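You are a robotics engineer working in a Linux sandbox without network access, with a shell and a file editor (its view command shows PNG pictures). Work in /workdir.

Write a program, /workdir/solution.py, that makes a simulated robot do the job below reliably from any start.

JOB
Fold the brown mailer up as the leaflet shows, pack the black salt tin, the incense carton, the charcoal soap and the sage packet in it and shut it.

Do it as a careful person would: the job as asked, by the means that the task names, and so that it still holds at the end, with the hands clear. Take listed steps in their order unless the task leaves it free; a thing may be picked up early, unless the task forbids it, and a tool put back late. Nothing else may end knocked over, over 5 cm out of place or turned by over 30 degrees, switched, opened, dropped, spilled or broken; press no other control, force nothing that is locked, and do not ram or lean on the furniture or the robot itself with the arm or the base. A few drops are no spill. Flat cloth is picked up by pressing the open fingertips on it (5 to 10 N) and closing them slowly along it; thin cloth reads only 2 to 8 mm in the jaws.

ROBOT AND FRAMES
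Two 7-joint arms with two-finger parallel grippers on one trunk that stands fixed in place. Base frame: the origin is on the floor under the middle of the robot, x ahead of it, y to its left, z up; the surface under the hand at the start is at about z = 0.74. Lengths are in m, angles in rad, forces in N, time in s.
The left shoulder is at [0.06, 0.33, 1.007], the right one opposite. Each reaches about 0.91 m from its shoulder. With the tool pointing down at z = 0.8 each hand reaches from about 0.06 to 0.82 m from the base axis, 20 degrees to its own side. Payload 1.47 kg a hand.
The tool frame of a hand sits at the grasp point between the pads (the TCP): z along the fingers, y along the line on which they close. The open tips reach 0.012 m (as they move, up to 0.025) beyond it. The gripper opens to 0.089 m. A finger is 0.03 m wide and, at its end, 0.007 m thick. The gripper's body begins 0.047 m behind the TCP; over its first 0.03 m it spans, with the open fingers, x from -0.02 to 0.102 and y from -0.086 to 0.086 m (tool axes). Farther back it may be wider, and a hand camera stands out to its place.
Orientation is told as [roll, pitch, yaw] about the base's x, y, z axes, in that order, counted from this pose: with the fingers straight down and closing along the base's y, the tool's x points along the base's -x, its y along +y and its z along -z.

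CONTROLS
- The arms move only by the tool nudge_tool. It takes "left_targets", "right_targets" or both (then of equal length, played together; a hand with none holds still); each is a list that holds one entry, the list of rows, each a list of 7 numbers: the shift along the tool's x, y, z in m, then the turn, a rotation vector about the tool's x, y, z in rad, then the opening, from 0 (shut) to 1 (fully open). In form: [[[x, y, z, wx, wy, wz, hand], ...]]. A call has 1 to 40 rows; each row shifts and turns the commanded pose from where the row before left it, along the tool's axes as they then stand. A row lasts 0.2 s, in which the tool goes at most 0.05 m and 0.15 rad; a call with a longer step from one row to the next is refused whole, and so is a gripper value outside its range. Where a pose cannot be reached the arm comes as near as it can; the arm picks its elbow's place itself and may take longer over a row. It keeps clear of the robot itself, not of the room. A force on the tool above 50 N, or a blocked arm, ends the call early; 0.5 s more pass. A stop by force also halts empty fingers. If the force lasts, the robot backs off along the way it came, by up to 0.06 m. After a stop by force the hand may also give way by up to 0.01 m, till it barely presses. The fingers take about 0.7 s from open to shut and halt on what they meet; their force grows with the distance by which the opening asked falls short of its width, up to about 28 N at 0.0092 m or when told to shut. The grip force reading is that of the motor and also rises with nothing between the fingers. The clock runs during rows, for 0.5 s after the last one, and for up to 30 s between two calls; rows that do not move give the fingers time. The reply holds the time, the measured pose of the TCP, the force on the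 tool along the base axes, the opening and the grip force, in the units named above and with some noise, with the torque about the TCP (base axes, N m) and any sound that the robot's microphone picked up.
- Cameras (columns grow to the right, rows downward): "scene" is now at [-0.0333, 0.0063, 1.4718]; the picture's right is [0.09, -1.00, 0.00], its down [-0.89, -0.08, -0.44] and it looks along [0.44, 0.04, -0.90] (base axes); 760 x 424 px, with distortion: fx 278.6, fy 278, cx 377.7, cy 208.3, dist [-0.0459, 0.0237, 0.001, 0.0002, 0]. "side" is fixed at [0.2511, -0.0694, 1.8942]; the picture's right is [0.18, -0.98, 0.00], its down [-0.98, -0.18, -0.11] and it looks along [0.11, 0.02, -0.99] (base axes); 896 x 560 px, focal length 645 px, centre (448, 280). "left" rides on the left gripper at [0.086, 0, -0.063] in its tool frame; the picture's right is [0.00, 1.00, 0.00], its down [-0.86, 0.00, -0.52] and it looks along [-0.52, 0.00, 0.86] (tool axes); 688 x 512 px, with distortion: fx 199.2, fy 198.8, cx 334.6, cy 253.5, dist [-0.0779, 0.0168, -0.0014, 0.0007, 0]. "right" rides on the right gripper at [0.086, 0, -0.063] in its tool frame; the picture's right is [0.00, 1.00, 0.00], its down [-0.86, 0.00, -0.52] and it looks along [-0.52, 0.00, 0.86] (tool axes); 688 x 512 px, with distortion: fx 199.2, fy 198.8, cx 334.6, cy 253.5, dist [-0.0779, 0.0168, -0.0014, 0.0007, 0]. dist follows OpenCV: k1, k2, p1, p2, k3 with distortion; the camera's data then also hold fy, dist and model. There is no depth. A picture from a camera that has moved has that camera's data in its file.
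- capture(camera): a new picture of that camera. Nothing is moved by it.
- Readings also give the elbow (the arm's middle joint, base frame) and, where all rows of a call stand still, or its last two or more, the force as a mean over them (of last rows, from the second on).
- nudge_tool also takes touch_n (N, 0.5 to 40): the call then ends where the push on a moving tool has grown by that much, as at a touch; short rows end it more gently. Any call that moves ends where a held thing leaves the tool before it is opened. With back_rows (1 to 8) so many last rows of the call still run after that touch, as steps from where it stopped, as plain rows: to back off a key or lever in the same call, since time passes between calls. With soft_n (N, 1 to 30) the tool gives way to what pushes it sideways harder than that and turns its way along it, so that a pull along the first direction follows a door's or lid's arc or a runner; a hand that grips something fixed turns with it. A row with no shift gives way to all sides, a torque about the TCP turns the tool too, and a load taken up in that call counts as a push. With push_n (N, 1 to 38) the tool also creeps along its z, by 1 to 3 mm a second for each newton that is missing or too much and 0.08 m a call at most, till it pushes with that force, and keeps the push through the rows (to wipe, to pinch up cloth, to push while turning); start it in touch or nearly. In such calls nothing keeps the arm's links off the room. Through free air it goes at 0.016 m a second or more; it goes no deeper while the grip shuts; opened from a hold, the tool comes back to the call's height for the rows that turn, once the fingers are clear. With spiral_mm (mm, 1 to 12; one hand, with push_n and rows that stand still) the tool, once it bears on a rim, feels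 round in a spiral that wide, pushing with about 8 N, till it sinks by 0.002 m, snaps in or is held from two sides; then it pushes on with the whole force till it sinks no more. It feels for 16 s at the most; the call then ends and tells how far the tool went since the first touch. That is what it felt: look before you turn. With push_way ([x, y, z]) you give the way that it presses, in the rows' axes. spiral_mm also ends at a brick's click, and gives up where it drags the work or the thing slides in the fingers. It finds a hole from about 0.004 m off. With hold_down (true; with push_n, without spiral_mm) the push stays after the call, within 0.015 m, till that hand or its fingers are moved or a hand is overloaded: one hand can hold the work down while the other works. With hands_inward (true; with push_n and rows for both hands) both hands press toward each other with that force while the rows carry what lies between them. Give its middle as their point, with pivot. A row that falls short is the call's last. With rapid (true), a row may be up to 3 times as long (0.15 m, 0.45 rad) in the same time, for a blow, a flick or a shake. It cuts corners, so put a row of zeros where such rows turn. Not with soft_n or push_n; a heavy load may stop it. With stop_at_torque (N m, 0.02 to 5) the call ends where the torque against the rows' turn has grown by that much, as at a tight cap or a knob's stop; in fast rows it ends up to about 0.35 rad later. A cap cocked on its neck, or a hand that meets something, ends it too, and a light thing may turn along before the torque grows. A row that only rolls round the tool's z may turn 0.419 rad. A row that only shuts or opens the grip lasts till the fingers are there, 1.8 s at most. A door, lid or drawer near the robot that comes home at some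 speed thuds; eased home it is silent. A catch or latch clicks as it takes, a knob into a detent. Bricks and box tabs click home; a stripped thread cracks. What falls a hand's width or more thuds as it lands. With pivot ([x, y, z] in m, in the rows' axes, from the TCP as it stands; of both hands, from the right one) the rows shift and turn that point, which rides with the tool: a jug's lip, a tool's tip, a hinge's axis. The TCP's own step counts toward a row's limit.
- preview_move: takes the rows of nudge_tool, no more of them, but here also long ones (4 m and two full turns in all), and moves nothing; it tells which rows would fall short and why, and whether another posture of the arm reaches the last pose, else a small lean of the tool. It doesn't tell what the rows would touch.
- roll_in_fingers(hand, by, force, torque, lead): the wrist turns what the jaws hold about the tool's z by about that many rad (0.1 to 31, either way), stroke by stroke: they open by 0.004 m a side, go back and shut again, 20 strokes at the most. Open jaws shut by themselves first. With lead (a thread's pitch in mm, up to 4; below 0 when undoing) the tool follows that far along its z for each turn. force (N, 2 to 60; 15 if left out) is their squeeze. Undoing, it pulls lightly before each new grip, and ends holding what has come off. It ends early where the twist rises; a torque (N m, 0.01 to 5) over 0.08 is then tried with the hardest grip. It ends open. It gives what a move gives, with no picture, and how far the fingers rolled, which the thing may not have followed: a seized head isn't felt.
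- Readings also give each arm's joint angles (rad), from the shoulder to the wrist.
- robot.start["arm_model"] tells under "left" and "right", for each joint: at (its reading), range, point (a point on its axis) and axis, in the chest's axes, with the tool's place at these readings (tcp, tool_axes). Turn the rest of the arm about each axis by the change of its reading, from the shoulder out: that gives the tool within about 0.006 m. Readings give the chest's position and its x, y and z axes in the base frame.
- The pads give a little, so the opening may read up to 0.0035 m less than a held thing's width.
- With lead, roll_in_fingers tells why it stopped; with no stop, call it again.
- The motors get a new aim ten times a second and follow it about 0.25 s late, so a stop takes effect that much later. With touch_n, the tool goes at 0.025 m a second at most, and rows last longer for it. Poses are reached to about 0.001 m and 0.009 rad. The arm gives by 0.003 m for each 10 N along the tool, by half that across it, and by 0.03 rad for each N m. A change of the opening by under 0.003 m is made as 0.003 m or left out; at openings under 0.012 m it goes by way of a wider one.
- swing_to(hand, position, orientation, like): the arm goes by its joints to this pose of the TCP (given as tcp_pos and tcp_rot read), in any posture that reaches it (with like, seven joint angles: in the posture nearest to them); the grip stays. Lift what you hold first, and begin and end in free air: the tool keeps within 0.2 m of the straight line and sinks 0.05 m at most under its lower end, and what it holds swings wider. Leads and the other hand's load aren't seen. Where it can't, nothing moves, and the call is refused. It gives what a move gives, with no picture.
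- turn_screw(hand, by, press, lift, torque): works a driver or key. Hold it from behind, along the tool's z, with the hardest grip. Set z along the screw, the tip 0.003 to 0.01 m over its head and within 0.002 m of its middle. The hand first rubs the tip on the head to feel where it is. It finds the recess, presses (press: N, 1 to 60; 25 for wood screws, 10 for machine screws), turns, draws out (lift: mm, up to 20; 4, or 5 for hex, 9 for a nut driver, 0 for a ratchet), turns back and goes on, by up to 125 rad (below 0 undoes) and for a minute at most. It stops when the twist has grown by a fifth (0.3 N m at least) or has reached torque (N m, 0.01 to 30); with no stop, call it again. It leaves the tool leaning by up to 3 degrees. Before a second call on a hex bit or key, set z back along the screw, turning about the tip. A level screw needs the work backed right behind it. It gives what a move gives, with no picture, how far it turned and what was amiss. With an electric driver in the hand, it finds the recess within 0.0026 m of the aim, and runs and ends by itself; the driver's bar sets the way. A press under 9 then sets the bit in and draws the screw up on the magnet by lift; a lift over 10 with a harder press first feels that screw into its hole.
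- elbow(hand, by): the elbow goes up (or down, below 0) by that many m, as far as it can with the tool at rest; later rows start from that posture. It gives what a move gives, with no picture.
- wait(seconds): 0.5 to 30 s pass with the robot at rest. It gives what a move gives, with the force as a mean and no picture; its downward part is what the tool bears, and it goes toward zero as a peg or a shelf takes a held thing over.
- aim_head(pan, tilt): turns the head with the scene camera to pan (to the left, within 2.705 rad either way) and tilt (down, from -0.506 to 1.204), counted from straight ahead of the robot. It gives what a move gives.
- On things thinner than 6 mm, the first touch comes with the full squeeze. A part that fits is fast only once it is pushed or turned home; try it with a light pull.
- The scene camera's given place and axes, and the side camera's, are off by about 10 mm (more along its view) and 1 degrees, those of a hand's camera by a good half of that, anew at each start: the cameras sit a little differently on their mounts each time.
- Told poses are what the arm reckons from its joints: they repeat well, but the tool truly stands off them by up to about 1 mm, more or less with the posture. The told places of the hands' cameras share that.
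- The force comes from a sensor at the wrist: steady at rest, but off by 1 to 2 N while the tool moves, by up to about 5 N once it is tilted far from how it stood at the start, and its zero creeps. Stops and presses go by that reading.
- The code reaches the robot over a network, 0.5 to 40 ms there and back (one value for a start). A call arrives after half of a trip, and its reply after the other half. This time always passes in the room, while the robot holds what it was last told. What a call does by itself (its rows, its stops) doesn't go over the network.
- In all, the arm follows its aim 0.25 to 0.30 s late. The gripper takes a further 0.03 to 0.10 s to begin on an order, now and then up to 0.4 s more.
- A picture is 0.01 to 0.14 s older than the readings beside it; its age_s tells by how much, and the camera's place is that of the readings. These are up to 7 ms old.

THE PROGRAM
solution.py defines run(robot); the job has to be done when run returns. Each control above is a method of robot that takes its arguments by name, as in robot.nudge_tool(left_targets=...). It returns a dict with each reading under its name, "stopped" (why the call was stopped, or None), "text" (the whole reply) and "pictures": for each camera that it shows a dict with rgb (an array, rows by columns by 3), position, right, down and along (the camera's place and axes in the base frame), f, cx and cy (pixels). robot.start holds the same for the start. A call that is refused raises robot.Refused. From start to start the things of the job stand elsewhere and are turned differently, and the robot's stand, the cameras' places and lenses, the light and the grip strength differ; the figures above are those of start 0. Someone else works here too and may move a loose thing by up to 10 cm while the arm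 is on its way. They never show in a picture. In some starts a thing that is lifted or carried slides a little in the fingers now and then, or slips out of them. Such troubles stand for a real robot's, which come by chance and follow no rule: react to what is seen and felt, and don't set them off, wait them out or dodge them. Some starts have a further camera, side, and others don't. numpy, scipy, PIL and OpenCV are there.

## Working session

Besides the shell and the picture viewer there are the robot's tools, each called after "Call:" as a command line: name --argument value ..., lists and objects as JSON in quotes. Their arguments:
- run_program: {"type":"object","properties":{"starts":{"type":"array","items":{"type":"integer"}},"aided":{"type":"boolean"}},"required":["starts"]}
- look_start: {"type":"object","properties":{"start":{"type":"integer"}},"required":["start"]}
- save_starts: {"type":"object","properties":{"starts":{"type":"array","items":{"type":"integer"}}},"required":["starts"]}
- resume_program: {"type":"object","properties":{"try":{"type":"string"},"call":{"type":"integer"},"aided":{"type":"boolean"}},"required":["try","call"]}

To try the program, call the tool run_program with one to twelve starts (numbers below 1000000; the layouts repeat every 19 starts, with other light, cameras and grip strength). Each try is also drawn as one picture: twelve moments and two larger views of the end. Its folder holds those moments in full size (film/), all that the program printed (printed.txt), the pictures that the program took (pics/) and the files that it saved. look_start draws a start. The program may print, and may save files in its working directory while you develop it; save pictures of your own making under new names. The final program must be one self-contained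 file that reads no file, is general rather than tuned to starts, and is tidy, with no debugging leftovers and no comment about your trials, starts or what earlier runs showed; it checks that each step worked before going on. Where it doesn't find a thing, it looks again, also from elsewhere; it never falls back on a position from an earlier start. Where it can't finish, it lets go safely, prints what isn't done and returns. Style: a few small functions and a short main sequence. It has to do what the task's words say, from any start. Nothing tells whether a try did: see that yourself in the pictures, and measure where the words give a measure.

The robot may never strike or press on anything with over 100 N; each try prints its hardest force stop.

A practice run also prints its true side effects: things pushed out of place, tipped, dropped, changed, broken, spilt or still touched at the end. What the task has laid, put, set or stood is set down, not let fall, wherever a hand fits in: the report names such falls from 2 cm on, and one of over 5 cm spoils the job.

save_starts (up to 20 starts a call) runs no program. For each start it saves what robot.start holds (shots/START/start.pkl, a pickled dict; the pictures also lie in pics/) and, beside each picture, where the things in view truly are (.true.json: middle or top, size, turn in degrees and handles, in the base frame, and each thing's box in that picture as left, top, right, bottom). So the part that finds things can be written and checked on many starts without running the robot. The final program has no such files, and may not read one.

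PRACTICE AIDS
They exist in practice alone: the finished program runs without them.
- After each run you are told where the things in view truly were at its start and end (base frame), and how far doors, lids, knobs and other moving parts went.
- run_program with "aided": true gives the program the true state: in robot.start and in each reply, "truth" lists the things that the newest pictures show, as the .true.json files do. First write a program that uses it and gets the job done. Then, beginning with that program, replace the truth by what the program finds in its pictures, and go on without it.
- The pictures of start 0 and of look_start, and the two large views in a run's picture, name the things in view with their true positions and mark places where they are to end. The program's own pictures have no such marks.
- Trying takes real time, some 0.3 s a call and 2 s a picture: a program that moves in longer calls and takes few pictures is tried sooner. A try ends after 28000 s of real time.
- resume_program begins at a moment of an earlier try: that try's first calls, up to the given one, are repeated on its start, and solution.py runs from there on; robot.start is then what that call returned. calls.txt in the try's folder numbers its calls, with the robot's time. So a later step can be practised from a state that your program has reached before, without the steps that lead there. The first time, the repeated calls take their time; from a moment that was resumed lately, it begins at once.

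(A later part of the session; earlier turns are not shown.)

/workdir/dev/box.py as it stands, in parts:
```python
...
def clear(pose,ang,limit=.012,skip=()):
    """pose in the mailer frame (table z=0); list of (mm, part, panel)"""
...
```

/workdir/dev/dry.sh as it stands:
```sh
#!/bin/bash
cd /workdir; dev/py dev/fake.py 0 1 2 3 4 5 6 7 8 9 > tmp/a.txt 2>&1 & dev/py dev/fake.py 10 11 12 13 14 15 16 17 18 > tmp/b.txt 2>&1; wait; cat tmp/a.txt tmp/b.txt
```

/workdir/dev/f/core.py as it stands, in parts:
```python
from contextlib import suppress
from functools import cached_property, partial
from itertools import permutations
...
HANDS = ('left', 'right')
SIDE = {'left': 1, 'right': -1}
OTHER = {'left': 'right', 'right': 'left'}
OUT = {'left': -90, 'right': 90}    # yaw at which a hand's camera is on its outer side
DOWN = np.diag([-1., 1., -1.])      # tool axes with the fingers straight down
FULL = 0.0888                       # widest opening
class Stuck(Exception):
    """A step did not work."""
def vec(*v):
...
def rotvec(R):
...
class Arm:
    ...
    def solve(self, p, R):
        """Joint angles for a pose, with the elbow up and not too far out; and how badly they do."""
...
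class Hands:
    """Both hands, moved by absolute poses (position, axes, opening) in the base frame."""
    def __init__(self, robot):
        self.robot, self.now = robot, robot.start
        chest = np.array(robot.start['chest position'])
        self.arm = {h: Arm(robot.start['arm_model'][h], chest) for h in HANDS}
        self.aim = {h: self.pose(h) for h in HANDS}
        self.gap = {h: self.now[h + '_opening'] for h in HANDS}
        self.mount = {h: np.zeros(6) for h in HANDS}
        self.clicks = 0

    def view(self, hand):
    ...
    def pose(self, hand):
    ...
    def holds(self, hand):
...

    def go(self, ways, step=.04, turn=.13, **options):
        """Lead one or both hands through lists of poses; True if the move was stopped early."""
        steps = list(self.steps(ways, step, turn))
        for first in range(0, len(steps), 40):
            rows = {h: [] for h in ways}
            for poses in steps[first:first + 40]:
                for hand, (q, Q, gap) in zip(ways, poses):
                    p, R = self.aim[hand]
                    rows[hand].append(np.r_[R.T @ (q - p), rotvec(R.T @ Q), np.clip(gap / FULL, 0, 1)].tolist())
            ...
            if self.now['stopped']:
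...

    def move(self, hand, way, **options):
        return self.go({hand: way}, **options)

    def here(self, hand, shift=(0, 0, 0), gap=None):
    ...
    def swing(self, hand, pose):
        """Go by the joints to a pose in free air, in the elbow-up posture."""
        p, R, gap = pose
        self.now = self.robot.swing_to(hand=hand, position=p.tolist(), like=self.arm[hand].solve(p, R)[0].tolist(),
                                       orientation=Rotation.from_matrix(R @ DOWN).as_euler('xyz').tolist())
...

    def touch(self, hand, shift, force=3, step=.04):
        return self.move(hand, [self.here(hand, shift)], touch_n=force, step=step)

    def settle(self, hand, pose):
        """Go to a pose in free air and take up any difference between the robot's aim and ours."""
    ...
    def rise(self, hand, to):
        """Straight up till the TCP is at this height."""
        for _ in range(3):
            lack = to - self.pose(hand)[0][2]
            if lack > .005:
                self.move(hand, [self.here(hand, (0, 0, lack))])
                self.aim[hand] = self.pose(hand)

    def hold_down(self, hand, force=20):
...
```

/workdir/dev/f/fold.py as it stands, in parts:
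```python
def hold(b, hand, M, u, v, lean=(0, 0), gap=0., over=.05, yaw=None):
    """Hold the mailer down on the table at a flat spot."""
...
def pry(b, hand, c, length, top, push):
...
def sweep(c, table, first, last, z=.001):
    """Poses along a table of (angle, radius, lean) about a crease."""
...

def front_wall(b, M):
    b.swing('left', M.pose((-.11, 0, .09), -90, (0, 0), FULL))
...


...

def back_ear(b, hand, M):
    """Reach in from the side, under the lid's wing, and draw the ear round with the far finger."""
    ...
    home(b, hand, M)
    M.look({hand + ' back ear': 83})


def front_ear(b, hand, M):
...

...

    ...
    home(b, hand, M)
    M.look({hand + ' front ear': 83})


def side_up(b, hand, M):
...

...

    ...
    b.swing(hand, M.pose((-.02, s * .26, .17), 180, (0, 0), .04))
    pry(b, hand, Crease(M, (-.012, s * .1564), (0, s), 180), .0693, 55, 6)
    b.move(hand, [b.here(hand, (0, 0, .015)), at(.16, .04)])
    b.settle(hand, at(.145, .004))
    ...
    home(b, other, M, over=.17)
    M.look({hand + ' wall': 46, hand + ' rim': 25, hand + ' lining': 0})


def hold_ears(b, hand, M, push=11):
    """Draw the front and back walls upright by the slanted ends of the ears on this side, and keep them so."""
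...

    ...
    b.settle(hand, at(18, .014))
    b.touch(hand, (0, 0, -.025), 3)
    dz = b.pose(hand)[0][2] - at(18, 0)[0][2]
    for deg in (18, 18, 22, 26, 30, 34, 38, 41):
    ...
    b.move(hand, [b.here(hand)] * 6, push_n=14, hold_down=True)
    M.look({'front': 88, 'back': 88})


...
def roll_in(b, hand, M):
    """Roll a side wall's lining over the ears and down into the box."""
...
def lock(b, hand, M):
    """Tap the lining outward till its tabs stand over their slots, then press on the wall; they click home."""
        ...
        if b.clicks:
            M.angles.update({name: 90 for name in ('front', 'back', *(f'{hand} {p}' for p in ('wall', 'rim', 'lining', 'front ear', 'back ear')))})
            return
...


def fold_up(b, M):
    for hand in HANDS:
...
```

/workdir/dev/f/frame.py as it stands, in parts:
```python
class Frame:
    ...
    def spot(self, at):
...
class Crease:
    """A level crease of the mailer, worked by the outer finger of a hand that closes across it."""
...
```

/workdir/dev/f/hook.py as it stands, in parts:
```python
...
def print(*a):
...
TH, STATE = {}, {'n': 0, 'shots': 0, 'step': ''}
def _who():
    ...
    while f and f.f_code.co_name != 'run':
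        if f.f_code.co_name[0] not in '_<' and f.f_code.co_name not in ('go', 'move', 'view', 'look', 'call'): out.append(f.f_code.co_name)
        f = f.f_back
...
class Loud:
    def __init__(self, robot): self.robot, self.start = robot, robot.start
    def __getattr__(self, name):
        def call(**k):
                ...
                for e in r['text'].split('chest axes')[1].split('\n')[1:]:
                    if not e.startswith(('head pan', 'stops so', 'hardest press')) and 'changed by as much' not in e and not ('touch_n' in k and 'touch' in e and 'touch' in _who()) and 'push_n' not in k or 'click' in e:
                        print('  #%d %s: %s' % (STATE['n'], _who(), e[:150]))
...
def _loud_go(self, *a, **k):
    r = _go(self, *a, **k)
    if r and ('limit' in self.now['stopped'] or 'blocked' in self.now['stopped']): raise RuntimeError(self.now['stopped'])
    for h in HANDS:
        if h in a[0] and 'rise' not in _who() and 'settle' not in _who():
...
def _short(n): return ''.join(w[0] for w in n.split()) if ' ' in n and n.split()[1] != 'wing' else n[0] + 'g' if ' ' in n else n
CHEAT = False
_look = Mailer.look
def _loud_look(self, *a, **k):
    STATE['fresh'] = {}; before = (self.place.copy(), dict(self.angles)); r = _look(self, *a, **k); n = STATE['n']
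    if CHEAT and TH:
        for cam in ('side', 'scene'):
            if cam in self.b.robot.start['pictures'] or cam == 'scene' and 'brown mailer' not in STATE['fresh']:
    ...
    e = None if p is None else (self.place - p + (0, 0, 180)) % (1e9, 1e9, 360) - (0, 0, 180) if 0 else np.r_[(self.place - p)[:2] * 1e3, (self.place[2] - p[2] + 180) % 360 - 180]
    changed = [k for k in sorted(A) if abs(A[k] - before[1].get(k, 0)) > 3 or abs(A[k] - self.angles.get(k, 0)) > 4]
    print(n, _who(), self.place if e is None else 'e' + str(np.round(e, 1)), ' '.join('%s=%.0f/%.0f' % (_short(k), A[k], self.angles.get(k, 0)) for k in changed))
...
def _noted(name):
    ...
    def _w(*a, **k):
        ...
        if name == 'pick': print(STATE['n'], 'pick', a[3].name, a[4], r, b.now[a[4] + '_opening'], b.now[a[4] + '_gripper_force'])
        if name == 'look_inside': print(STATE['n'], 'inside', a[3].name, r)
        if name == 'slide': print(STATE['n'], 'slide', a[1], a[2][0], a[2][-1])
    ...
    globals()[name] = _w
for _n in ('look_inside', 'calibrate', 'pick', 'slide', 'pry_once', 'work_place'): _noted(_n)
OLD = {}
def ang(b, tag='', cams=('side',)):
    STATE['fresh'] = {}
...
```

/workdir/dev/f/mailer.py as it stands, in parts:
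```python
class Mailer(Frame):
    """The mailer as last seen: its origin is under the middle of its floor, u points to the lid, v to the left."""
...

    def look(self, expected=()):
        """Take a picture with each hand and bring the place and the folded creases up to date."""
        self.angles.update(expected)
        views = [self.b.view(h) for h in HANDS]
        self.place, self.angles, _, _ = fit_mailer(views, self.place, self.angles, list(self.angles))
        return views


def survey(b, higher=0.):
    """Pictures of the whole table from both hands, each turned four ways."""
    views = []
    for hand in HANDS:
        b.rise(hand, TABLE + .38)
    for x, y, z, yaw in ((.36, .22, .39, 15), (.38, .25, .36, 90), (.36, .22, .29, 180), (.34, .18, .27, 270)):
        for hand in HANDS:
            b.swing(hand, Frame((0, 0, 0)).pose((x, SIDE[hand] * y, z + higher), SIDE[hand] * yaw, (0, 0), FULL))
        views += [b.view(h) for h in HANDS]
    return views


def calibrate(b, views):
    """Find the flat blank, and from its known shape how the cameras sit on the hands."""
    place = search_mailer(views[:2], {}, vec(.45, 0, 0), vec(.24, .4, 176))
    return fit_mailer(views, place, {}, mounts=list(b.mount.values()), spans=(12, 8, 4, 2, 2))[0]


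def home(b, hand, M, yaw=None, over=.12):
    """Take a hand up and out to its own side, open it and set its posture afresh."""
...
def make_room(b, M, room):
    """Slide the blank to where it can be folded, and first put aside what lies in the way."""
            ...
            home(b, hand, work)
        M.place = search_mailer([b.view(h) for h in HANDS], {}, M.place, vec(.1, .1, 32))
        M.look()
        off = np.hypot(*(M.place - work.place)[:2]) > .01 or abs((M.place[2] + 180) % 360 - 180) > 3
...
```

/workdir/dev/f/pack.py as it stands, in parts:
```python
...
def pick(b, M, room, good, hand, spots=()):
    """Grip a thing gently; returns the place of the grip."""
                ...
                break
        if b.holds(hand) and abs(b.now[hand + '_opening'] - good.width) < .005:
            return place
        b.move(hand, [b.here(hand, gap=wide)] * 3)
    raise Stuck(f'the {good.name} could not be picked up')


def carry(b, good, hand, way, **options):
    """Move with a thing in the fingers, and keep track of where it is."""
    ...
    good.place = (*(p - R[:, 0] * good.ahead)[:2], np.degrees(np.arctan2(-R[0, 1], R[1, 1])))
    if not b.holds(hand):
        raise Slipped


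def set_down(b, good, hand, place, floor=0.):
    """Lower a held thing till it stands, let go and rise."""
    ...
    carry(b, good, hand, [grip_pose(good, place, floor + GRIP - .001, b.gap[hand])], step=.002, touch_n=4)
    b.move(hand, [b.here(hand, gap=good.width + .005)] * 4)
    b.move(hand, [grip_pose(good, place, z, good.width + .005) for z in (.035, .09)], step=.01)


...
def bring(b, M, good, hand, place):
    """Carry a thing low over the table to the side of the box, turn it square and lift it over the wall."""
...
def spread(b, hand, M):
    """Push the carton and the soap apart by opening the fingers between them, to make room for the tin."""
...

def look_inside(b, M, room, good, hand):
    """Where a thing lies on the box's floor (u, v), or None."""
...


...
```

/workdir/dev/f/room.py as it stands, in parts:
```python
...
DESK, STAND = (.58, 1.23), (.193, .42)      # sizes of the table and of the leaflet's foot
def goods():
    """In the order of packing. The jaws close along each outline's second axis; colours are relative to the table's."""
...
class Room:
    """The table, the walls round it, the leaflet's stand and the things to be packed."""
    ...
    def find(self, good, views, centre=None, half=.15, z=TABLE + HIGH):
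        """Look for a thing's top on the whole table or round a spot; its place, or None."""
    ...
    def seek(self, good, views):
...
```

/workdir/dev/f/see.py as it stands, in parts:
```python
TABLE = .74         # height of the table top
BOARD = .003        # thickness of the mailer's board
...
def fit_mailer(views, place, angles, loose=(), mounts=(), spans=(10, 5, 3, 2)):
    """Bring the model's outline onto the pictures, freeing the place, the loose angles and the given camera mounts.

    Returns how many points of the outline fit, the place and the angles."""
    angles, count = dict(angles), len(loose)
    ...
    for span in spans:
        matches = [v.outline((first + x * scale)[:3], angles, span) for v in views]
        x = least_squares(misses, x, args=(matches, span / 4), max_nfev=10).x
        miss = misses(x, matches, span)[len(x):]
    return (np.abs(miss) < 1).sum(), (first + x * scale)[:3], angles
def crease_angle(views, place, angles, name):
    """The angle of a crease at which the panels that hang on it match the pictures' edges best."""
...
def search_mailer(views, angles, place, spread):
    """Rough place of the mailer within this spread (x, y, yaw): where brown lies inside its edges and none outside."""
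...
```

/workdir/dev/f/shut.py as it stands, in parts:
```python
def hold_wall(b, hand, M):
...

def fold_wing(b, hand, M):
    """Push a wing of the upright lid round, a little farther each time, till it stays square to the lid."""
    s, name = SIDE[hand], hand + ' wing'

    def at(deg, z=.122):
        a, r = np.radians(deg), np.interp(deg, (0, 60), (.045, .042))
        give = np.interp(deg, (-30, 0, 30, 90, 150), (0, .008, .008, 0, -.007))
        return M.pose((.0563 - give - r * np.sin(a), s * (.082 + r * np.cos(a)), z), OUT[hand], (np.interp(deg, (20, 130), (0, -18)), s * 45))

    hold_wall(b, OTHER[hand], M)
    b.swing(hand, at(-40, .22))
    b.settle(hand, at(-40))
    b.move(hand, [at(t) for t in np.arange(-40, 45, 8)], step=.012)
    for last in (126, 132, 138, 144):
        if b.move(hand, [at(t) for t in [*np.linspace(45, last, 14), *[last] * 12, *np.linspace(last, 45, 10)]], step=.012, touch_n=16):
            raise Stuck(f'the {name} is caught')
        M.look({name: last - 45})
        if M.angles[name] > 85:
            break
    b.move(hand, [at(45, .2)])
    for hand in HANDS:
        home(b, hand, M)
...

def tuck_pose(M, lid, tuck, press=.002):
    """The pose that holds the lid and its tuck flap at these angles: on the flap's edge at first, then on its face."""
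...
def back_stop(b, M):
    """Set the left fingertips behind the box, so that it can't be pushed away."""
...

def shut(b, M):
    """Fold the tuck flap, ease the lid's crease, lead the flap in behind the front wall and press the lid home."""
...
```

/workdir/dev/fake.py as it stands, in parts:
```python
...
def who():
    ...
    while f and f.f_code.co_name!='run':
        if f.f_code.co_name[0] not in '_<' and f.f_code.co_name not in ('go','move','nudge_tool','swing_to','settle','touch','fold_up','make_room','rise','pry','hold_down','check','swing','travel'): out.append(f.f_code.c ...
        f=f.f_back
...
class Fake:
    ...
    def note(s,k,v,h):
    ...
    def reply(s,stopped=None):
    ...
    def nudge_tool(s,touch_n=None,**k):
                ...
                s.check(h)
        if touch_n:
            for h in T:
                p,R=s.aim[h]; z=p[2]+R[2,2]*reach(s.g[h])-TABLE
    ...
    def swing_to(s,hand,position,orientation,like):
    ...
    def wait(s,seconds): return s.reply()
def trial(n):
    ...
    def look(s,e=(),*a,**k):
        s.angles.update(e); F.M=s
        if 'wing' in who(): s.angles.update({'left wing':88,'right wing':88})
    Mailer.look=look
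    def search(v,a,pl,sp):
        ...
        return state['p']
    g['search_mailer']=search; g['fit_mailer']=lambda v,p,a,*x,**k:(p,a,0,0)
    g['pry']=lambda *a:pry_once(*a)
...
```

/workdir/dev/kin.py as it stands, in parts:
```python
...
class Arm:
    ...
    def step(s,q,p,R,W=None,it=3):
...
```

View /workdir/tmp/v.png

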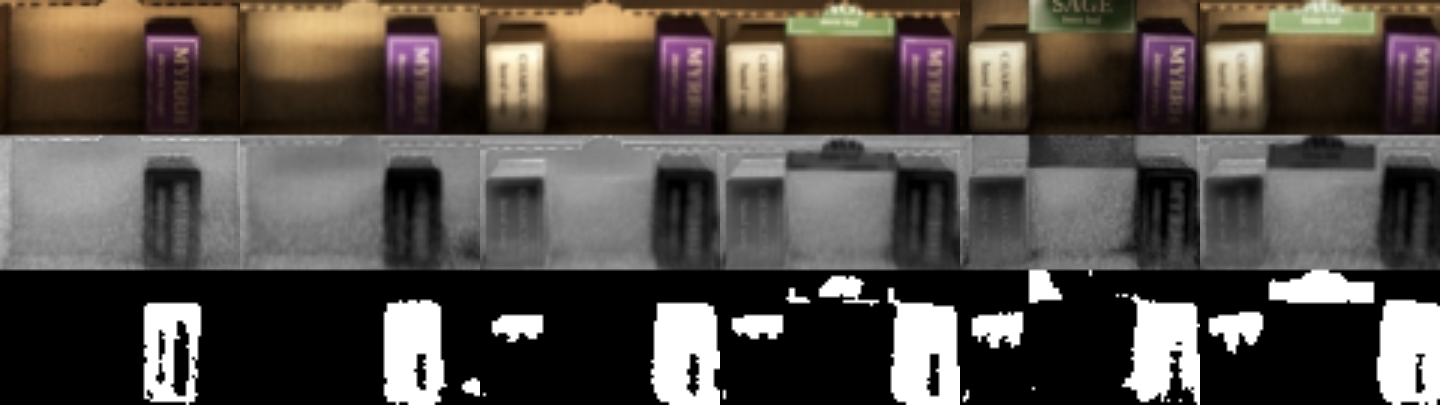

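```bash
cd /workdir; python3 - <<'E'
p='dev/f/core.py'; s=open(p).read()
a=s.index("    def go(self"); e=s.index("    def move(self")
s=s[:a]+'''    def note(self, reply, hands):
        """Take in the reply to a move; True if the jaws only lost touch with something that they did not carry."""
        self.now, stop = reply, reply['stopped'] or ''
        self.clicks += str(reply.get('heard')).count('click')
        if stop:
            self.aim.update({h: self.pose(h) for h in hands})
        if 'limit' in stop or 'blocked' in stop:
            raise Stuck(f'an arm met something ({stop})')
        return 'held thing' in stop and not self.carrying

    def go(self, ways, step=.04, turn=.13, **options):
        """Lead one or both hands through lists of poses; True if the move was stopped early."""
        steps = list(self.steps(ways, step, turn))
        while steps:
            rows = {h: [] for h in ways}
            for poses in steps[:40]:
                for hand, (q, Q, gap) in zip(ways, poses):
                    p, R = self.aim[hand]
                    rows[hand].append(np.r_[R.T @ (q - p), rotvec(R.T @ Q), np.clip(gap / FULL, 0, 1)].tolist())
                    self.aim[hand], self.gap[hand] = (q, Q), gap
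            if self.note(self.robot.nudge_tool(**{h + '_targets': [rows[h]] for h in ways}, **options), ways):
                row = re.search(r'in row (\\d+)', self.now['text'])
                rest = steps[int(row[1]) - 1 if row else 0:] or steps[-1:]
                return self.go(dict(zip(ways, zip(*rest))), step, turn, **options)
            if 'push_n' in options:
                self.aim.update({h: self.pose(h) for h in ways})
            if self.now['stopped']:
                return True
            steps = steps[40:]
        return False

'''+s[e:]
a=s.index("        p, R, gap = pose\n        self.now = self.robot.swing_to"); e=s.index("    def touch(self")
s=s[:a]+'''        p, R = self.aim[hand] = pose[:2]
        if self.note(self.robot.swing_to(hand=hand, position=p.tolist(), like=self.arm[hand].solve(p, R)[0].tolist(),
                                         orientation=Rotation.from_matrix(R @ DOWN).as_euler('xyz').tolist()), [hand]):
            self.swing(hand, pose)

'''+s[e:]
s=s.replace("        self.clicks = 0\n","        self.clicks, self.carrying = 0, None\n")
s=s.replace("from contextlib import suppress\n","import re\nfrom contextlib import suppress\n")
s=s.replace('''        for _ in range(3):
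            lack = to - self.pose(hand)[0][2]
            if lack > .005:
                self.move(hand, [self.here(hand, (0, 0, lack))])
                self.aim[hand] = self.pose(hand)
''','''        lack = to - self.aim[hand][0][2]
        if lack > .005:
            self.move(hand, [self.here(hand, (0, 0, lack))])
            self.aim[hand] = self.pose(hand)
''')
open(p,'w').write(s)

p='dev/f/mailer.py'; s=open(p).read()
a=s.index("    def look(self"); e=s.index("def survey(")
s=s[:a]+'''    def look(self, expected=()):
        """Take a picture with each hand and bring the place up to date, given the creases' expected angles."""
        self.angles.update(expected)
        views = [self.b.view(h) for h in HANDS]
        starts = self.place, search_mailer(views, self.angles, self.place, vec(.1, .1, 32))
        near, far = (fit_mailer(views, start, self.angles, list(self.angles)) for start in starts)
        self.place = (far if far[0] > 1.3 * near[0] else near)[1]
        return views

    def measure(self, name, expected):
        """Look whether a crease rests at about the expected angle; returns that angle or the one found."""
        before, views = self.place, self.look({name: expected})
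        if abs(crease_angle(views, self.place, self.angles, name) - expected) > 9:
            self.place = before
            self.look({name: crease_angle(views, before, self.angles, name)})
        return self.angles[name]

    def covers(self, place, margin=0.):
        return (np.abs(np.subtract(place, self.place) @ self.R)[:2] < vec(.0563, .0932) + margin).all()


'''+s[e:]
s=s.replace("spans=(12, 8, 4, 2, 2))[0]","spans=(12, 8, 4, 2, 2))[1]")
s=s.replace("        M.place = search_mailer([b.view(h) for h in HANDS], {}, M.place, vec(.1, .1, 32))\n","")
open(p,'w').write(s)

p='dev/f/see.py'; s=open(p).read()
s=s.replace("Returns how many points of the outline fit, the place and the angles.","Returns how many points of the outline fit, and the place.").replace("(first + x * scale)[:3], angles\n\n","(first + x * scale)[:3]\n\n")
open(p,'w').write(s)

p='dev/f/pack.py'; s=open(p).read()
s=s.replace('''        if b.holds(hand) and abs(b.now[hand + '_opening'] - good.width) < .005:
            return place''','''        if b.holds(hand) and abs(b.now[hand + '_opening'] - good.width) < .005:
            b.carrying = hand
            return place''')
s=s.replace('''    if not b.holds(hand):
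        raise Slipped''','''    if not b.holds(hand):
        b.carrying = None
        raise Slipped''')
s=s.replace('''    b.move(hand, [b.here(hand, gap=good.width + .005)] * 4)
''','''    b.carrying = None
    b.move(hand, [b.here(hand, gap=good.width + .005)] * 4)
''')
a=s.index("def look_inside("); 
s=s[:a]+'''def fell_inside(b, M, room, good, hand):
    """After a slip: whether the thing has come down in the box."""
    b.rise(hand, TABLE + .16)
    seen = room.find(good, M.look(), good.place, .1)
    return M.covers(seen) if seen else M.covers(good.place, .02)


def pack(b, M, room, good):
    """Put a thing on its spot in the box."""
    for _ in range(5):
        hand = 'left' if good.place[1] > M.place[1] else 'right'
        place, inside = pick(b, M, room, good, hand), True
        try:
            bring(b, M, good, hand, place)
            M.look()
            set_down(b, good, hand, M.spot(good.spot), BOARD)
            if 'soap' in good.name:
                spread(b, hand, M)
        except Slipped:
            inside = fell_inside(b, M, room, good, hand)
        home(b, hand, M, SIDE[hand] * 40)
        if inside:
            good.place = None
            return
    raise Stuck(f'the {good.name} could not be packed')
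'''
open(p,'w').write(s)

p='dev/f/fold.py'; s=open(p).read()
a=s.index("def front_wall("); e=s.index("def back_ear(")
s=s[:a]+'''def front_wall(b, hand, M):
    """Pry the front wall up and fold it well past upright, as it springs back."""
    b.swing(hand, M.pose((-.11, 0, .09), -90, (0, 0), FULL))
    hold(b, OTHER[hand], M, .018, -.045, (20, 0))
    if M.angles['front'] < 15:
        pry(b, hand, Crease(M, (-.0563, -.03), (-1, 0), -90), .0632, 40, 11.5)
        M.look({'front': 15})
    c = Crease(M, (-.0563, .068), (-1, 0), -90)
    b.move(hand, [c.place(.08, .02, 12)])
    b.settle(hand, c.place(.075, .004, 12))
    table = [(0, .057, 12), (20, .054, 12), (45, .048, 12), (70, .045, 12), (160, .045, 12)]
    b.move(hand, sweep(c, table, 0, 0, .003), step=.005)
    b.move(hand, sweep(c, table, 0, 146, .003) + sweep(c, table, 146, 146, .003) * 15 + sweep(c, table, 146, 65, .003), step=.01)
    home(b, hand, M)


def back_wall(b, hand, M):
    """Pry the tuck flap up, get a finger under it and raise it with the lid and the back wall as one."""
    other, c = OTHER[hand], Crease(M, (.0563, 0), (1, 0), -90)
    b.rise(other, TABLE + .05)
    if M.angles['back'] < 15:
        hold(b, other, M, .15, -.005, (-15, 0))
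        b.move(hand, [M.pose((.27, .13, .08), -90, (0, 0), .04)])
        pry(b, hand, Crease(M, (.229, .025), (1, 0), -90), .056, 32, 11.5)
        M.angles['tuck'] = 9
        b.rise(other, TABLE + .05)
        b.move(other, [M.pose((.09, -.02, .04), 90, (0, 0), .05), M.pose((.02, -.12, .04), 90, (0, -8), .05)])
    else:
        b.move(hand, [M.pose((.24, .26, .08), -90, (0, 0), FULL), M.pose((.26, .12, .03), -90, (6, 0), FULL)], touch_n=10)
    hold(b, other, M, 0, -.19, (0, -8), .05, over=.04)
    b.move(hand, [c.place(.24, .03, 6)])
    b.settle(hand, c.place(.24, .002, 6))
    table = [(0, .2245, 6), (10, .2237, 8), (30, .222, 15), (45, .2205, 22), (60, .216, 24), (80, .203, 15), (110, .199, 5), (180, .199, 5)]
    b.move(hand, sweep(c, table, 0, 0), step=.005)
    b.move(hand, sweep(c, table, 0, 149) + sweep(c, table, 149, 149) * 25 + sweep(c, table, 149, 72), step=.02)
    home(b, hand, M, over=.28)
    M.angles['lid'] = 3


'''+s[e:]
s=s.replace("    M.look({hand + ' back ear': 83})\n","").replace("    M.look({hand + ' front ear': 83})\n","")
s=s.replace("    pry(b, hand, Crease(M, (-.012, s * .1564), (0, s), 180), .0693, 55, 6)\n    b.move(hand, [b.here(hand, (0, 0, .015)), at(.16, .04)])",
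"    if M.angles[hand + ' wall'] < 15:\n        pry(b, hand, Crease(M, (-.012, s * .1564), (0, s), 180), .0693, 55, 6)\n    b.move(hand, [b.here(hand, (0, 0, .015)), at(.16, .04)])")
s=s.replace("    M.look({hand + ' wall': 46, hand + ' rim': 25, hand + ' lining': 0})\n","    M.angles.update({hand + ' rim': 8, hand + ' lining': 17})\n")
s=s.replace("""    b.touch(hand, (0, 0, -.025), 3)
    dz =""","""    if not b.touch(hand, (0, 0, -.025), 3):
        raise Stuck(f'the {hand} ears are not in place')
    dz =""")
s=s.replace("    M.look({'front': 88, 'back': 88})","    M.look({'front': 90.5, 'back': 90, 'lid': 0, hand + ' wall': 35})")
s=s.replace("""            M.angles.update({name: 90 for name in ('front', 'back', *(f'{hand} {p}' for p in ('wall', 'rim', 'lining', 'front ear', 'back ear')))})""",
"""            M.angles.update({f'{hand} {part}': 90 for part in ('wall', 'rim', 'lining', 'front ear', 'back ear')}, back=89)""")
a=s.index("def fold_up(")
s=s[:a]+'''def fold(b, hand, M, step, name, rest, least):
    """Repeat a step till a crease is seen to stay folded far enough."""
    M.angles.setdefault(name, 0)
    for _ in range(3):
        step(b, hand, M)
        if M.measure(name, rest) >= least:
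            return
    raise Stuck(f'the "{name}" crease does not stay folded')


def fold_up(b, M):
    """Front and back walls up, their ears in, and the side walls rolled over the ears and locked."""
    for hand in HANDS:
        home(b, hand, M)
    fold(b, 'left', M, front_wall, 'front', 77, 65)
    fold(b, 'left', M, back_wall, 'back', 75, 65)
    for hand in HANDS:
        if hand == 'right':
            home(b, hand, M)
            hold(b, 'left', M, 0, .19, (0, 8), .05, over=.04)
        fold(b, hand, M, back_ear, hand + ' back ear', 82, 68)
        fold(b, hand, M, front_ear, hand + ' front ear', 82, 68)
    home(b, 'left', M)
    for hand in HANDS:
        fold(b, hand, M, side_up, hand + ' wall', 47, 30)
    hold_ears(b, 'right', M)
    for hand in HANDS:
        roll_in(b, hand, M)
        lock(b, hand, M)
        home(b, OTHER[hand], M, over=.17)
        M.look()
    home(b, 'right', M, over=.17)
'''
open(p,'w').write(s)

p='dev/f/shut.py'; s=open(p).read()
a=s.index("def fold_wing("); e=s.index("def tuck_pose(")
s=s[:a]+'''def fold_wing(b, hand, M):
    """Push a wing of the upright lid round so far that it springs back to about square."""
    s, last = SIDE[hand], 134 if M.angles[hand + ' wing'] < 45 else 142

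    def at(deg, z=.122):
        a, r = np.radians(deg), np.interp(deg, (0, 60), (.045, .042))
        give = np.interp(deg, (-30, 0, 30, 90, 150), (0, .008, .008, 0, -.007))
        return M.pose((.0563 - give - r * np.sin(a), s * (.082 + r * np.cos(a)), z), OUT[hand], (np.interp(deg, (20, 130), (0, -18)), s * 45))

    hold_wall(b, OTHER[hand], M)
    b.swing(hand, at(-40, .22))
    b.settle(hand, at(-40))
    b.move(hand, [at(t) for t in np.arange(-40, 45, 8)], step=.012)
    if b.move(hand, [at(t) for t in [*np.linspace(45, last, 14), *[last] * 12, *np.linspace(last, 45, 10)]], step=.012, touch_n=16):
        raise Stuck(f'the {hand} wing is caught')
    b.move(hand, [at(45, .2)])
    for hand in HANDS:
        home(b, hand, M)


'''+s[e:]
a=s.index("def shut(")
s=s[:a]+'''def lead_lid(b, M, way):
    """Take the lid and its tuck flap through these pairs of angles, then draw the fingers back."""
    poses = [tuck_pose(M, *angles) for p, q in zip(way, way[1:]) for angles in np.linspace(p, q, 10)]
    b.move('right', poses, step=.008, touch_n=25)
    b.move('right', [b.here('right', M.R @ vec(-.012, 0, .002))], step=.003)


def tuck_in(b, M):
    """Crease the tuck flap and the lid, and lead the flap's tip in behind the front wall."""
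    b.swing('right', M.pose((-.03, -.2, .27), -20, (0, 0), .03))
    b.settle('right', tuck_pose(M, 1, 10, -.02))
    b.move('right', [tuck_pose(M, 1, 10, -.005)])
    b.touch('right', (0, 0, -.012), 4)
    way = [(1, 10), (3, 75), (50, 78), (70, 73), (85, 56), (50, 84), (52, 104)]
    for more in (0, 2, 4, 6):
        lead_lid(b, M, way + [(56, 110 + more), (62, 111 + more), (68, 108 + more)])
        M.angles['tuck'] = 100
        if M.measure('lid', 68) > 60:
            return
        way = [(M.angles['lid'], M.measure('tuck', 60))]
        b.move('right', [M.pose((-.13, 0, .1), 0, (-10, 0), .03), tuck_pose(M, *way[0], -.015)], touch_n=10)
    raise Stuck('the tuck flap does not go in')


def press_lid(b, hand, M):
    """Press the lid home and take both hands away."""
    b.move(hand, [M.pose((-.085, 0, .14), 0, (-10, 0), .03), M.pose((-.03, 0, .14), 0, (0, 0), .03)])
    b.move(hand, [M.pose((-.035, 0, z), 0, (0, 0), .03) for z in (.1, .061)], touch_n=12)
    b.robot.wait(seconds=3)
    home(b, hand, M, SIDE[hand] * 40, over=.17)
    M.angles['tuck'] = 90


def shut(b, M):
    """Wings in, tuck flap in, lid down."""
    for hand in HANDS:
        fold(b, hand, M, fold_wing, hand + ' wing', 87, 78)
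    way_out = back_stop(b, M)
    M.look()
    tuck_in(b, M)
    fold(b, 'right', M, press_lid, 'lid', 90, 84)
    b.move('left', way_out)
    home(b, 'left', M)
'''
open(p,'w').write(s)

open('dev/f/main.py','w').write('''

def get_ready(b):
    """Find the mailer, the room round it and the things; slide the mailer to where it can be folded."""
    views = survey(b)
    M = Mailer(b, calibrate(b, views))
    room = Room(views, M.place)
    for hand in HANDS:
        b.arm[hand].wide = DESK[1] / 2 + SIDE[hand] * room.desk[1] - .155
    for good in room.goods:
        good.place = room.find(good, views) or room.seek(good, survey(b, .05))
    make_room(b, M, room)
    M.place = calibrate(b, survey(b))
    return M, room


def let_go(b, hand):
    """Set down what the hand carries, open it a little and lift it clear."""
    if b.carrying == hand:
        b.touch(hand, (0, 0, -.1), 4)
        b.carrying = None
    b.move(hand, [b.here(hand, gap=min(FULL, b.now[hand + '_opening'] + .008))] * 3)
    b.touch(hand, (0, 0, .1), 10)


def run(robot):
    b, left_to_do = Hands(robot), ['fold the mailer', *(f'pack the {good.name}' for good in goods()), 'shut the mailer']
    try:
        M, room = get_ready(b)
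        fold_up(b, M)
        left_to_do.pop(0)
        for good in room.goods:
            pack(b, M, room, good)
            left_to_do.pop(0)
        shut(b, M)
    except (Stuck, robot.Refused) as why:
        for hand in HANDS:
            with suppress(Stuck, robot.Refused):
                let_go(b, hand)
        print(f'Stopped: {why}. Not done: {", ".join(left_to_do)}.')
''')

p='dev/f/hook.py'; s=open(p).read()
s=s.replace("self.robot, self.start = robot, robot.start\n","self.robot, self.start, self.Refused = robot, robot.start, robot.Refused\n")
s=s.replace("    if r and ('limit' in self.now['stopped'] or 'blocked' in self.now['stopped']): raise RuntimeError(self.now['stopped'])\n","")
s=s.replace("for _n in ('look_inside', 'calibrate'","for _n in ('fell_inside', 'crease_angle', 'calibrate'").replace("if name == 'look_inside':","if name == 'crease_angle': print(STATE['n'], 'crease', a[3], r)\n        if name == 'fell_inside':")
s=s.replace("    if CHEAT and TH:\n","    if TH and SIDECAM:\n").replace("CHEAT = False\n","CHEAT = False; SIDECAM = True\n")
s=s.replace("not in ('go', 'move', 'view', 'look', 'call')","not in ('go', 'move', 'view', 'look', 'call', 'fold', 'fold_up', 'get_ready', 'measure')")
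s=s.replace("changed = [k for k in sorted(A) if abs(A[k] - before[1].get(k, 0)) > 3 or abs(A[k] - self.angles.get(k, 0)) > 4]","changed = [k for k in sorted(A) if abs(A[k] - SEEN.get(k, 0)) > 2.5]; SEEN.update({k: A[k] for k in changed})")
s=s.replace("OLD = {}\n","OLD = {}; SEEN = {}\n")
s=s.replace("'hardest press')) and","'hardest press')) and 'held thing left' not in e * (not STATE['b'].carrying) and")
open(p,'w').write(s)

p='dev/fake.py'; s=open(p).read()
s=s.replace("g['fit_mailer']=lambda v,p,a,*x,**k:(p,a,0,0)","g['fit_mailer']=lambda v,p,a,*x,**k:(1,p); g['crease_angle']=lambda v,p,a,n:a[n]")
s=s.replace("        if 'wing' in who(): s.angles.update({'left wing':88,'right wing':88})\n","        if 'make_room' in sys._getframe(1).f_code.co_name: state['p']=s.place\n")
s=s.replace("'swing','travel')","'swing','travel','fold','get_ready')")
s=s.replace("        if touch_n:\n","        if touch_n and 'hold_ears' in who(): return s.reply('touch')\n        if touch_n:\n")
open(p,'w').write(s)
E
dev/mkf.sh hook.py; dev/dry.sh 2>&1 | cut -c1-300
```

```text
ok
0 t 795 n 463 room[survey:r]=5 j4[front_wall:l]=93 j4[front_ear:l]=16 room[back_ear:r]=9
1 t 793 n 463 
2 t 816 n 479 
3 t 791 n 463 
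4 t 798 n 466 tuck[front_wall/home:l]=-105
5 t 809 n 479 
6 t 760 n 447 j4[pack/pick:r]=77 j4[bring/carry:r]=82
7 t 788 n 463 
8 t 798 n 466 j7[front_wall:l]=91 tuck[front_wall/home:l]=-121 j4[pack/bring:l]=90
9 t 786 n 463 
10 t 866 n 503 tuck[home:l]=-117 tuck[front_wall/home:l]=-252 tuck[back_ear/home:l]=-255
11 t 816 n 479 
12 t 813 n 479 
13 t 786 n 463 
14 t 832 n 485 elbow[survey:l]=11 elbow[set_down/carry:l]=16 tuck[home:l]=-123 tuck[front_wall/home:l]=-388 elbow[back_ear:l]=16 tuck[back_ear/home:l]=-291 elbow[back_ear/home:l]=17 elbow[pack/pick:l]=15
15 t 836 n 495 
16 t 841 n 493 
17 t 784 n 463 
18 t 837 n 493 
```

Call:
run_program --starts '[0,10]' --aided true

```text
start 0: the program ran to its end; ended at 374 s after 240 calls; force stops 0; side effects: pressed on passage with the arm or base; picture: runs/074_start0/film.png
truly, at the start (base frame, m): brown mailer middle [0.389, -0.002, 0.741], turned -90.0 degrees; black salt tin middle [0.355, 0.302, 0.749], turned -117.0 degrees; brown mailer inside top [0.393, -0.002, 0.743], turned -90.0 degrees; incense carton middle [0.323, 0.426, 0.749], turned -26.0 degrees; charcoal soap middle [0.357, -0.302, 0.749], turned -95.0 degrees; sage packet middle [0.313, -0.397, 0.749], turned 138.0 degrees; leaflet middle [0.595, -0.393, 0.873], turned -77.0 degrees; brown mailer right lid wing middle [0.563, -0.107, 0.741], turned to 0.0 degrees (shut 90.0, open 0.0); brown mailer right back ear middle [0.475, -0.117, 0.741], turned to 0.0 degrees (shut 90.0, open 0.0); brown mailer right inner wall middle [0.389, -0.196, 0.741], turned to 0.0 degrees (shut 90.0, open 0.0); brown mailer right wall top middle [0.389, -0.162, 0.741], turned to 0.0 degrees (shut 90.0, open 0.0); brown mailer left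 inner wall middle [0.389, 0.192, 0.741], turned to 0.0 degrees (shut 90.0, open 0.0); brown mailer left wall top middle [0.389, 0.158, 0.741], turned to 0.0 degrees (shut 90.0, open 0.0); brown mailer left outer wall middle [0.389, 0.123, 0.741], turned to -0.0 degrees (shut 90.0, open 0.0); brown mailer right outer wall middle [0.389, -0.127, 0.741], turned to -0.0 degrees (shut 90.0, open 0.0); brown mailer left back ear middle [0.475, 0.113, 0.741], turned to 0.0 degrees (shut 90.0, open 0.0)
truly, at the end (base frame, m): brown mailer middle [0.365, 0.114, 0.742], turned -92.0 degrees; black salt tin middle [0.629, 0.318, 0.75], turned -110.0 degrees; brown mailer inside top [0.369, 0.114, 0.743], turned -92.0 degrees; incense carton middle [0.592, 0.429, 0.749], turned -33.0 degrees; charcoal soap middle [0.357, -0.302, 0.749], turned -95.0 degrees; sage packet middle [0.313, -0.397, 0.749], turned 138.0 degrees; brown mailer left front ear middle [0.328, 0.208, 0.777], turned to 83.2 degrees (shut 90.0, open 0.0); brown mailer right lid wing middle [0.45, 0.005, 0.855], turned to 0.2 degrees (shut 90.0, open 0.0); brown mailer right back ear middle [0.426, -0.004, 0.77], turned to -1.2 degrees (shut 90.0, open 0.0); brown mailer right inner wall middle [0.358, -0.08, 0.741], turned to 0.1 degrees (shut 90.0, open 0.0); brown mailer right wall top middle [0.359, -0.046, 0.742], turned to -0.1 degrees (shut 90.0, open 0.0); brown mailer left back ear middle [0.41, 0.206, 0.778], turned to 81.6 degrees (shut 90.0, open 0.0); brown mailer left outer wall middle [0.369, 0.239, 0.742], turned to 0.0 degrees (shut 90.0, open 0.0); brown mailer left lid wing middle [0.458, 0.216, 0.855], turned to -1.4 degrees (shut 90.0, open 0.0); brown mailer left wall top middle [0.37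, 0.273, 0.742], turned to -0.0 degrees (shut 90.0, open 0.0); brown mailer right outer wall middle [0.36, -0.011, 0.742], turned to 0.0 degrees (shut 90.0, open 0.0)
truly, parts that move: brown mailer right lid wing turns from 90 (shut) to 0 (open) degrees: 0 at the start, 0 to 0.2 on the way, 0.2 at the end; brown mailer right back ear turns from 90 (shut) to 0 (open) degrees: 0 at the start, -1.7 to 0.1 on the way, -1.2 at the end; brown mailer right inner wall turns from 90 (shut) to 0 (open) degrees: 0 at the start, 0 to 0.4 on the way, 0.1 at the end; brown mailer right wall top turns from 90 (shut) to 0 (open) degrees: 0 at the start, -0.3 to 0 on the way, -0.1 at the end; brown mailer left inner wall turns from 90 (shut) to 0 (open) degrees: 0 at the start, 0 to 0 on the way, 0 at the end; brown mailer left wall top turns from 90 (shut) to 0 (open) degrees: 0 at the start, 0 to 0 on the way, -0 at the end; brown mailer left outer wall turns from 90 (shut) to 0 (open) degrees: -0 at the start, -0 to -0 on the way, 0 at the end; brown mailer right outer wall turns from 90 (shut) to 0 (open) degrees: -0 at the start, -0 to 0.1 on the way, 0 at the end

start 10: the program ran to its end; ended at 1273 s after 793 calls; force stops 0; side effects: none; picture: runs/074_start10/film.png
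truly, at the start (base frame, m): brown mailer middle [0.411, -0.191, 0.741], turned 27.0 degrees; black salt tin middle [0.405, 0.337, 0.749], turned -137.0 degrees; brown mailer inside top [0.409, -0.188, 0.743], turned 27.0 degrees; incense carton middle [0.371, 0.241, 0.749], turned 161.0 degrees; charcoal soap middle [0.537, -0.342, 0.749], turned 8.0 degrees; sage packet middle [0.397, -0.411, 0.749], turned -97.0 degrees; brown mailer right lid wing middle [0.425, 0.012, 0.741], turned to 0.0 degrees (shut 90.0, open 0.0); brown mailer tuck flap middle [0.293, 0.038, 0.741], turned to -0.0 degrees (shut 90.0, open 0.0); brown mailer lid middle [0.331, -0.036, 0.741], turned to -0.0 degrees (shut 90.0, open 0.0); brown mailer front wall middle [0.451, -0.269, 0.741], turned to 0.0 degrees (shut 90.0, open 0.0); brown mailer left front ear middle [0.348, -0.321, 0.741], turned to -0.0 degrees (shut 90.0, open 0.0); brown mailer left outer wall middle [0.299, -0.248, 0.741], turned to -0.0 degrees (shut 90.0, open 0.0); brown mailer right back ear middle [0.473, -0.062, 0.741], turned to 0.0 degrees (shut 90.0, open 0.0); brown mailer left wall top middle [0.268, -0.264, 0.741], turned to -0.0 degrees (shut 90.0, open 0.0); brown mailer back wall middle [0.37, -0.113, 0.741], turned to -0.0 degrees (shut 90.0, open 0.0); brown mailer left back ear middle [0.269, -0.166, 0.741], turned to 0.0 degrees (shut 90.0, open 0.0)
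truly, at the end (base frame, m): brown mailer middle [0.38, 0.031, 0.741], turned -90.0 degrees; brown mailer inside top [0.384, 0.031, 0.743], turned -90.0 degrees; brown mailer right wall top middle [0.38, -0.059, 0.804], turned to 93.4 degrees (shut 90.0, open 0.0); brown mailer left wall top middle [0.381, 0.121, 0.804], turned to 93.5 degrees (shut 90.0, open 0.0); brown mailer right outer wall middle [0.38, -0.063, 0.773], turned to 89.6 degrees (shut 90.0, open 0.0); brown mailer left outer wall middle [0.381, 0.124, 0.773], turned to 89.6 degrees (shut 90.0, open 0.0); brown mailer right lid wing middle [0.381, -0.052, 0.779], turned to 89.0 degrees (shut 90.0, open 0.0); brown mailer left lid wing middle [0.382, 0.113, 0.779], turned to 89.0 degrees (shut 90.0, open 0.0); brown mailer right inner wall middle [0.38, -0.056, 0.773], turned to 85.9 degrees (shut 90.0, open 0.0); brown mailer left inner wall middle [0.381, 0.117, 0.773], turned to 85.9 degrees (shut 90.0, open 0.0); brown mailer lid middle [0.381, 0.031, 0.802], turned to 91.5 degrees (shut 90.0, open 0.0); brown mailer front wall middle [0.324, 0.031, 0.773], turned to 89.6 degrees (shut 90.0, open 0.0); brown mailer tuck flap middle [0.327, 0.031, 0.772], turned to 88.1 degrees (shut 90.0, open 0.0); brown mailer back wall middle [0.436, 0.03, 0.773], turned to 90.8 degrees (shut 90.0, open 0.0); leaflet middle [0.705, -0.463, 0.873], turned -90.0 degrees
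truly, parts that move: brown mailer right lid wing turns from 90 (shut) to 0 (open) degrees: 0 at the start, -1.1 to 89 on the way, 89 at the end; brown mailer tuck flap turns from 90 (shut) to 0 (open) degrees: -0 at the start, -0 to 109.1 on the way, 88.1 at the end; brown mailer lid turns from 90 (shut) to 0 (open) degrees: -0 at the start, -0 to 91.5 on the way, 91.5 at the end; brown mailer front wall turns from 90 (shut) to 0 (open) degrees: 0 at the start, 0 to 140.3 on the way, 89.6 at the end; brown mailer left front ear turns from 90 (shut) to 0 (open) degrees: -0 at the start, -11.1 to 124.5 on the way, 89.5 at the end; brown mailer left outer wall turns from 90 (shut) to 0 (open) degrees: -0 at the start, -0 to 91.2 on the way, 89.6 at the end; brown mailer right back ear turns from 90 (shut) to 0 (open) degrees: 0 at the start, -1.6 to 135.7 on the way, 89.5 at the end; brown mailer left wall top turns from 90 (shut) to 0 (open) degrees: -0 at the start, -0.2 to 98.3 on the way, 93.5 at the end
```

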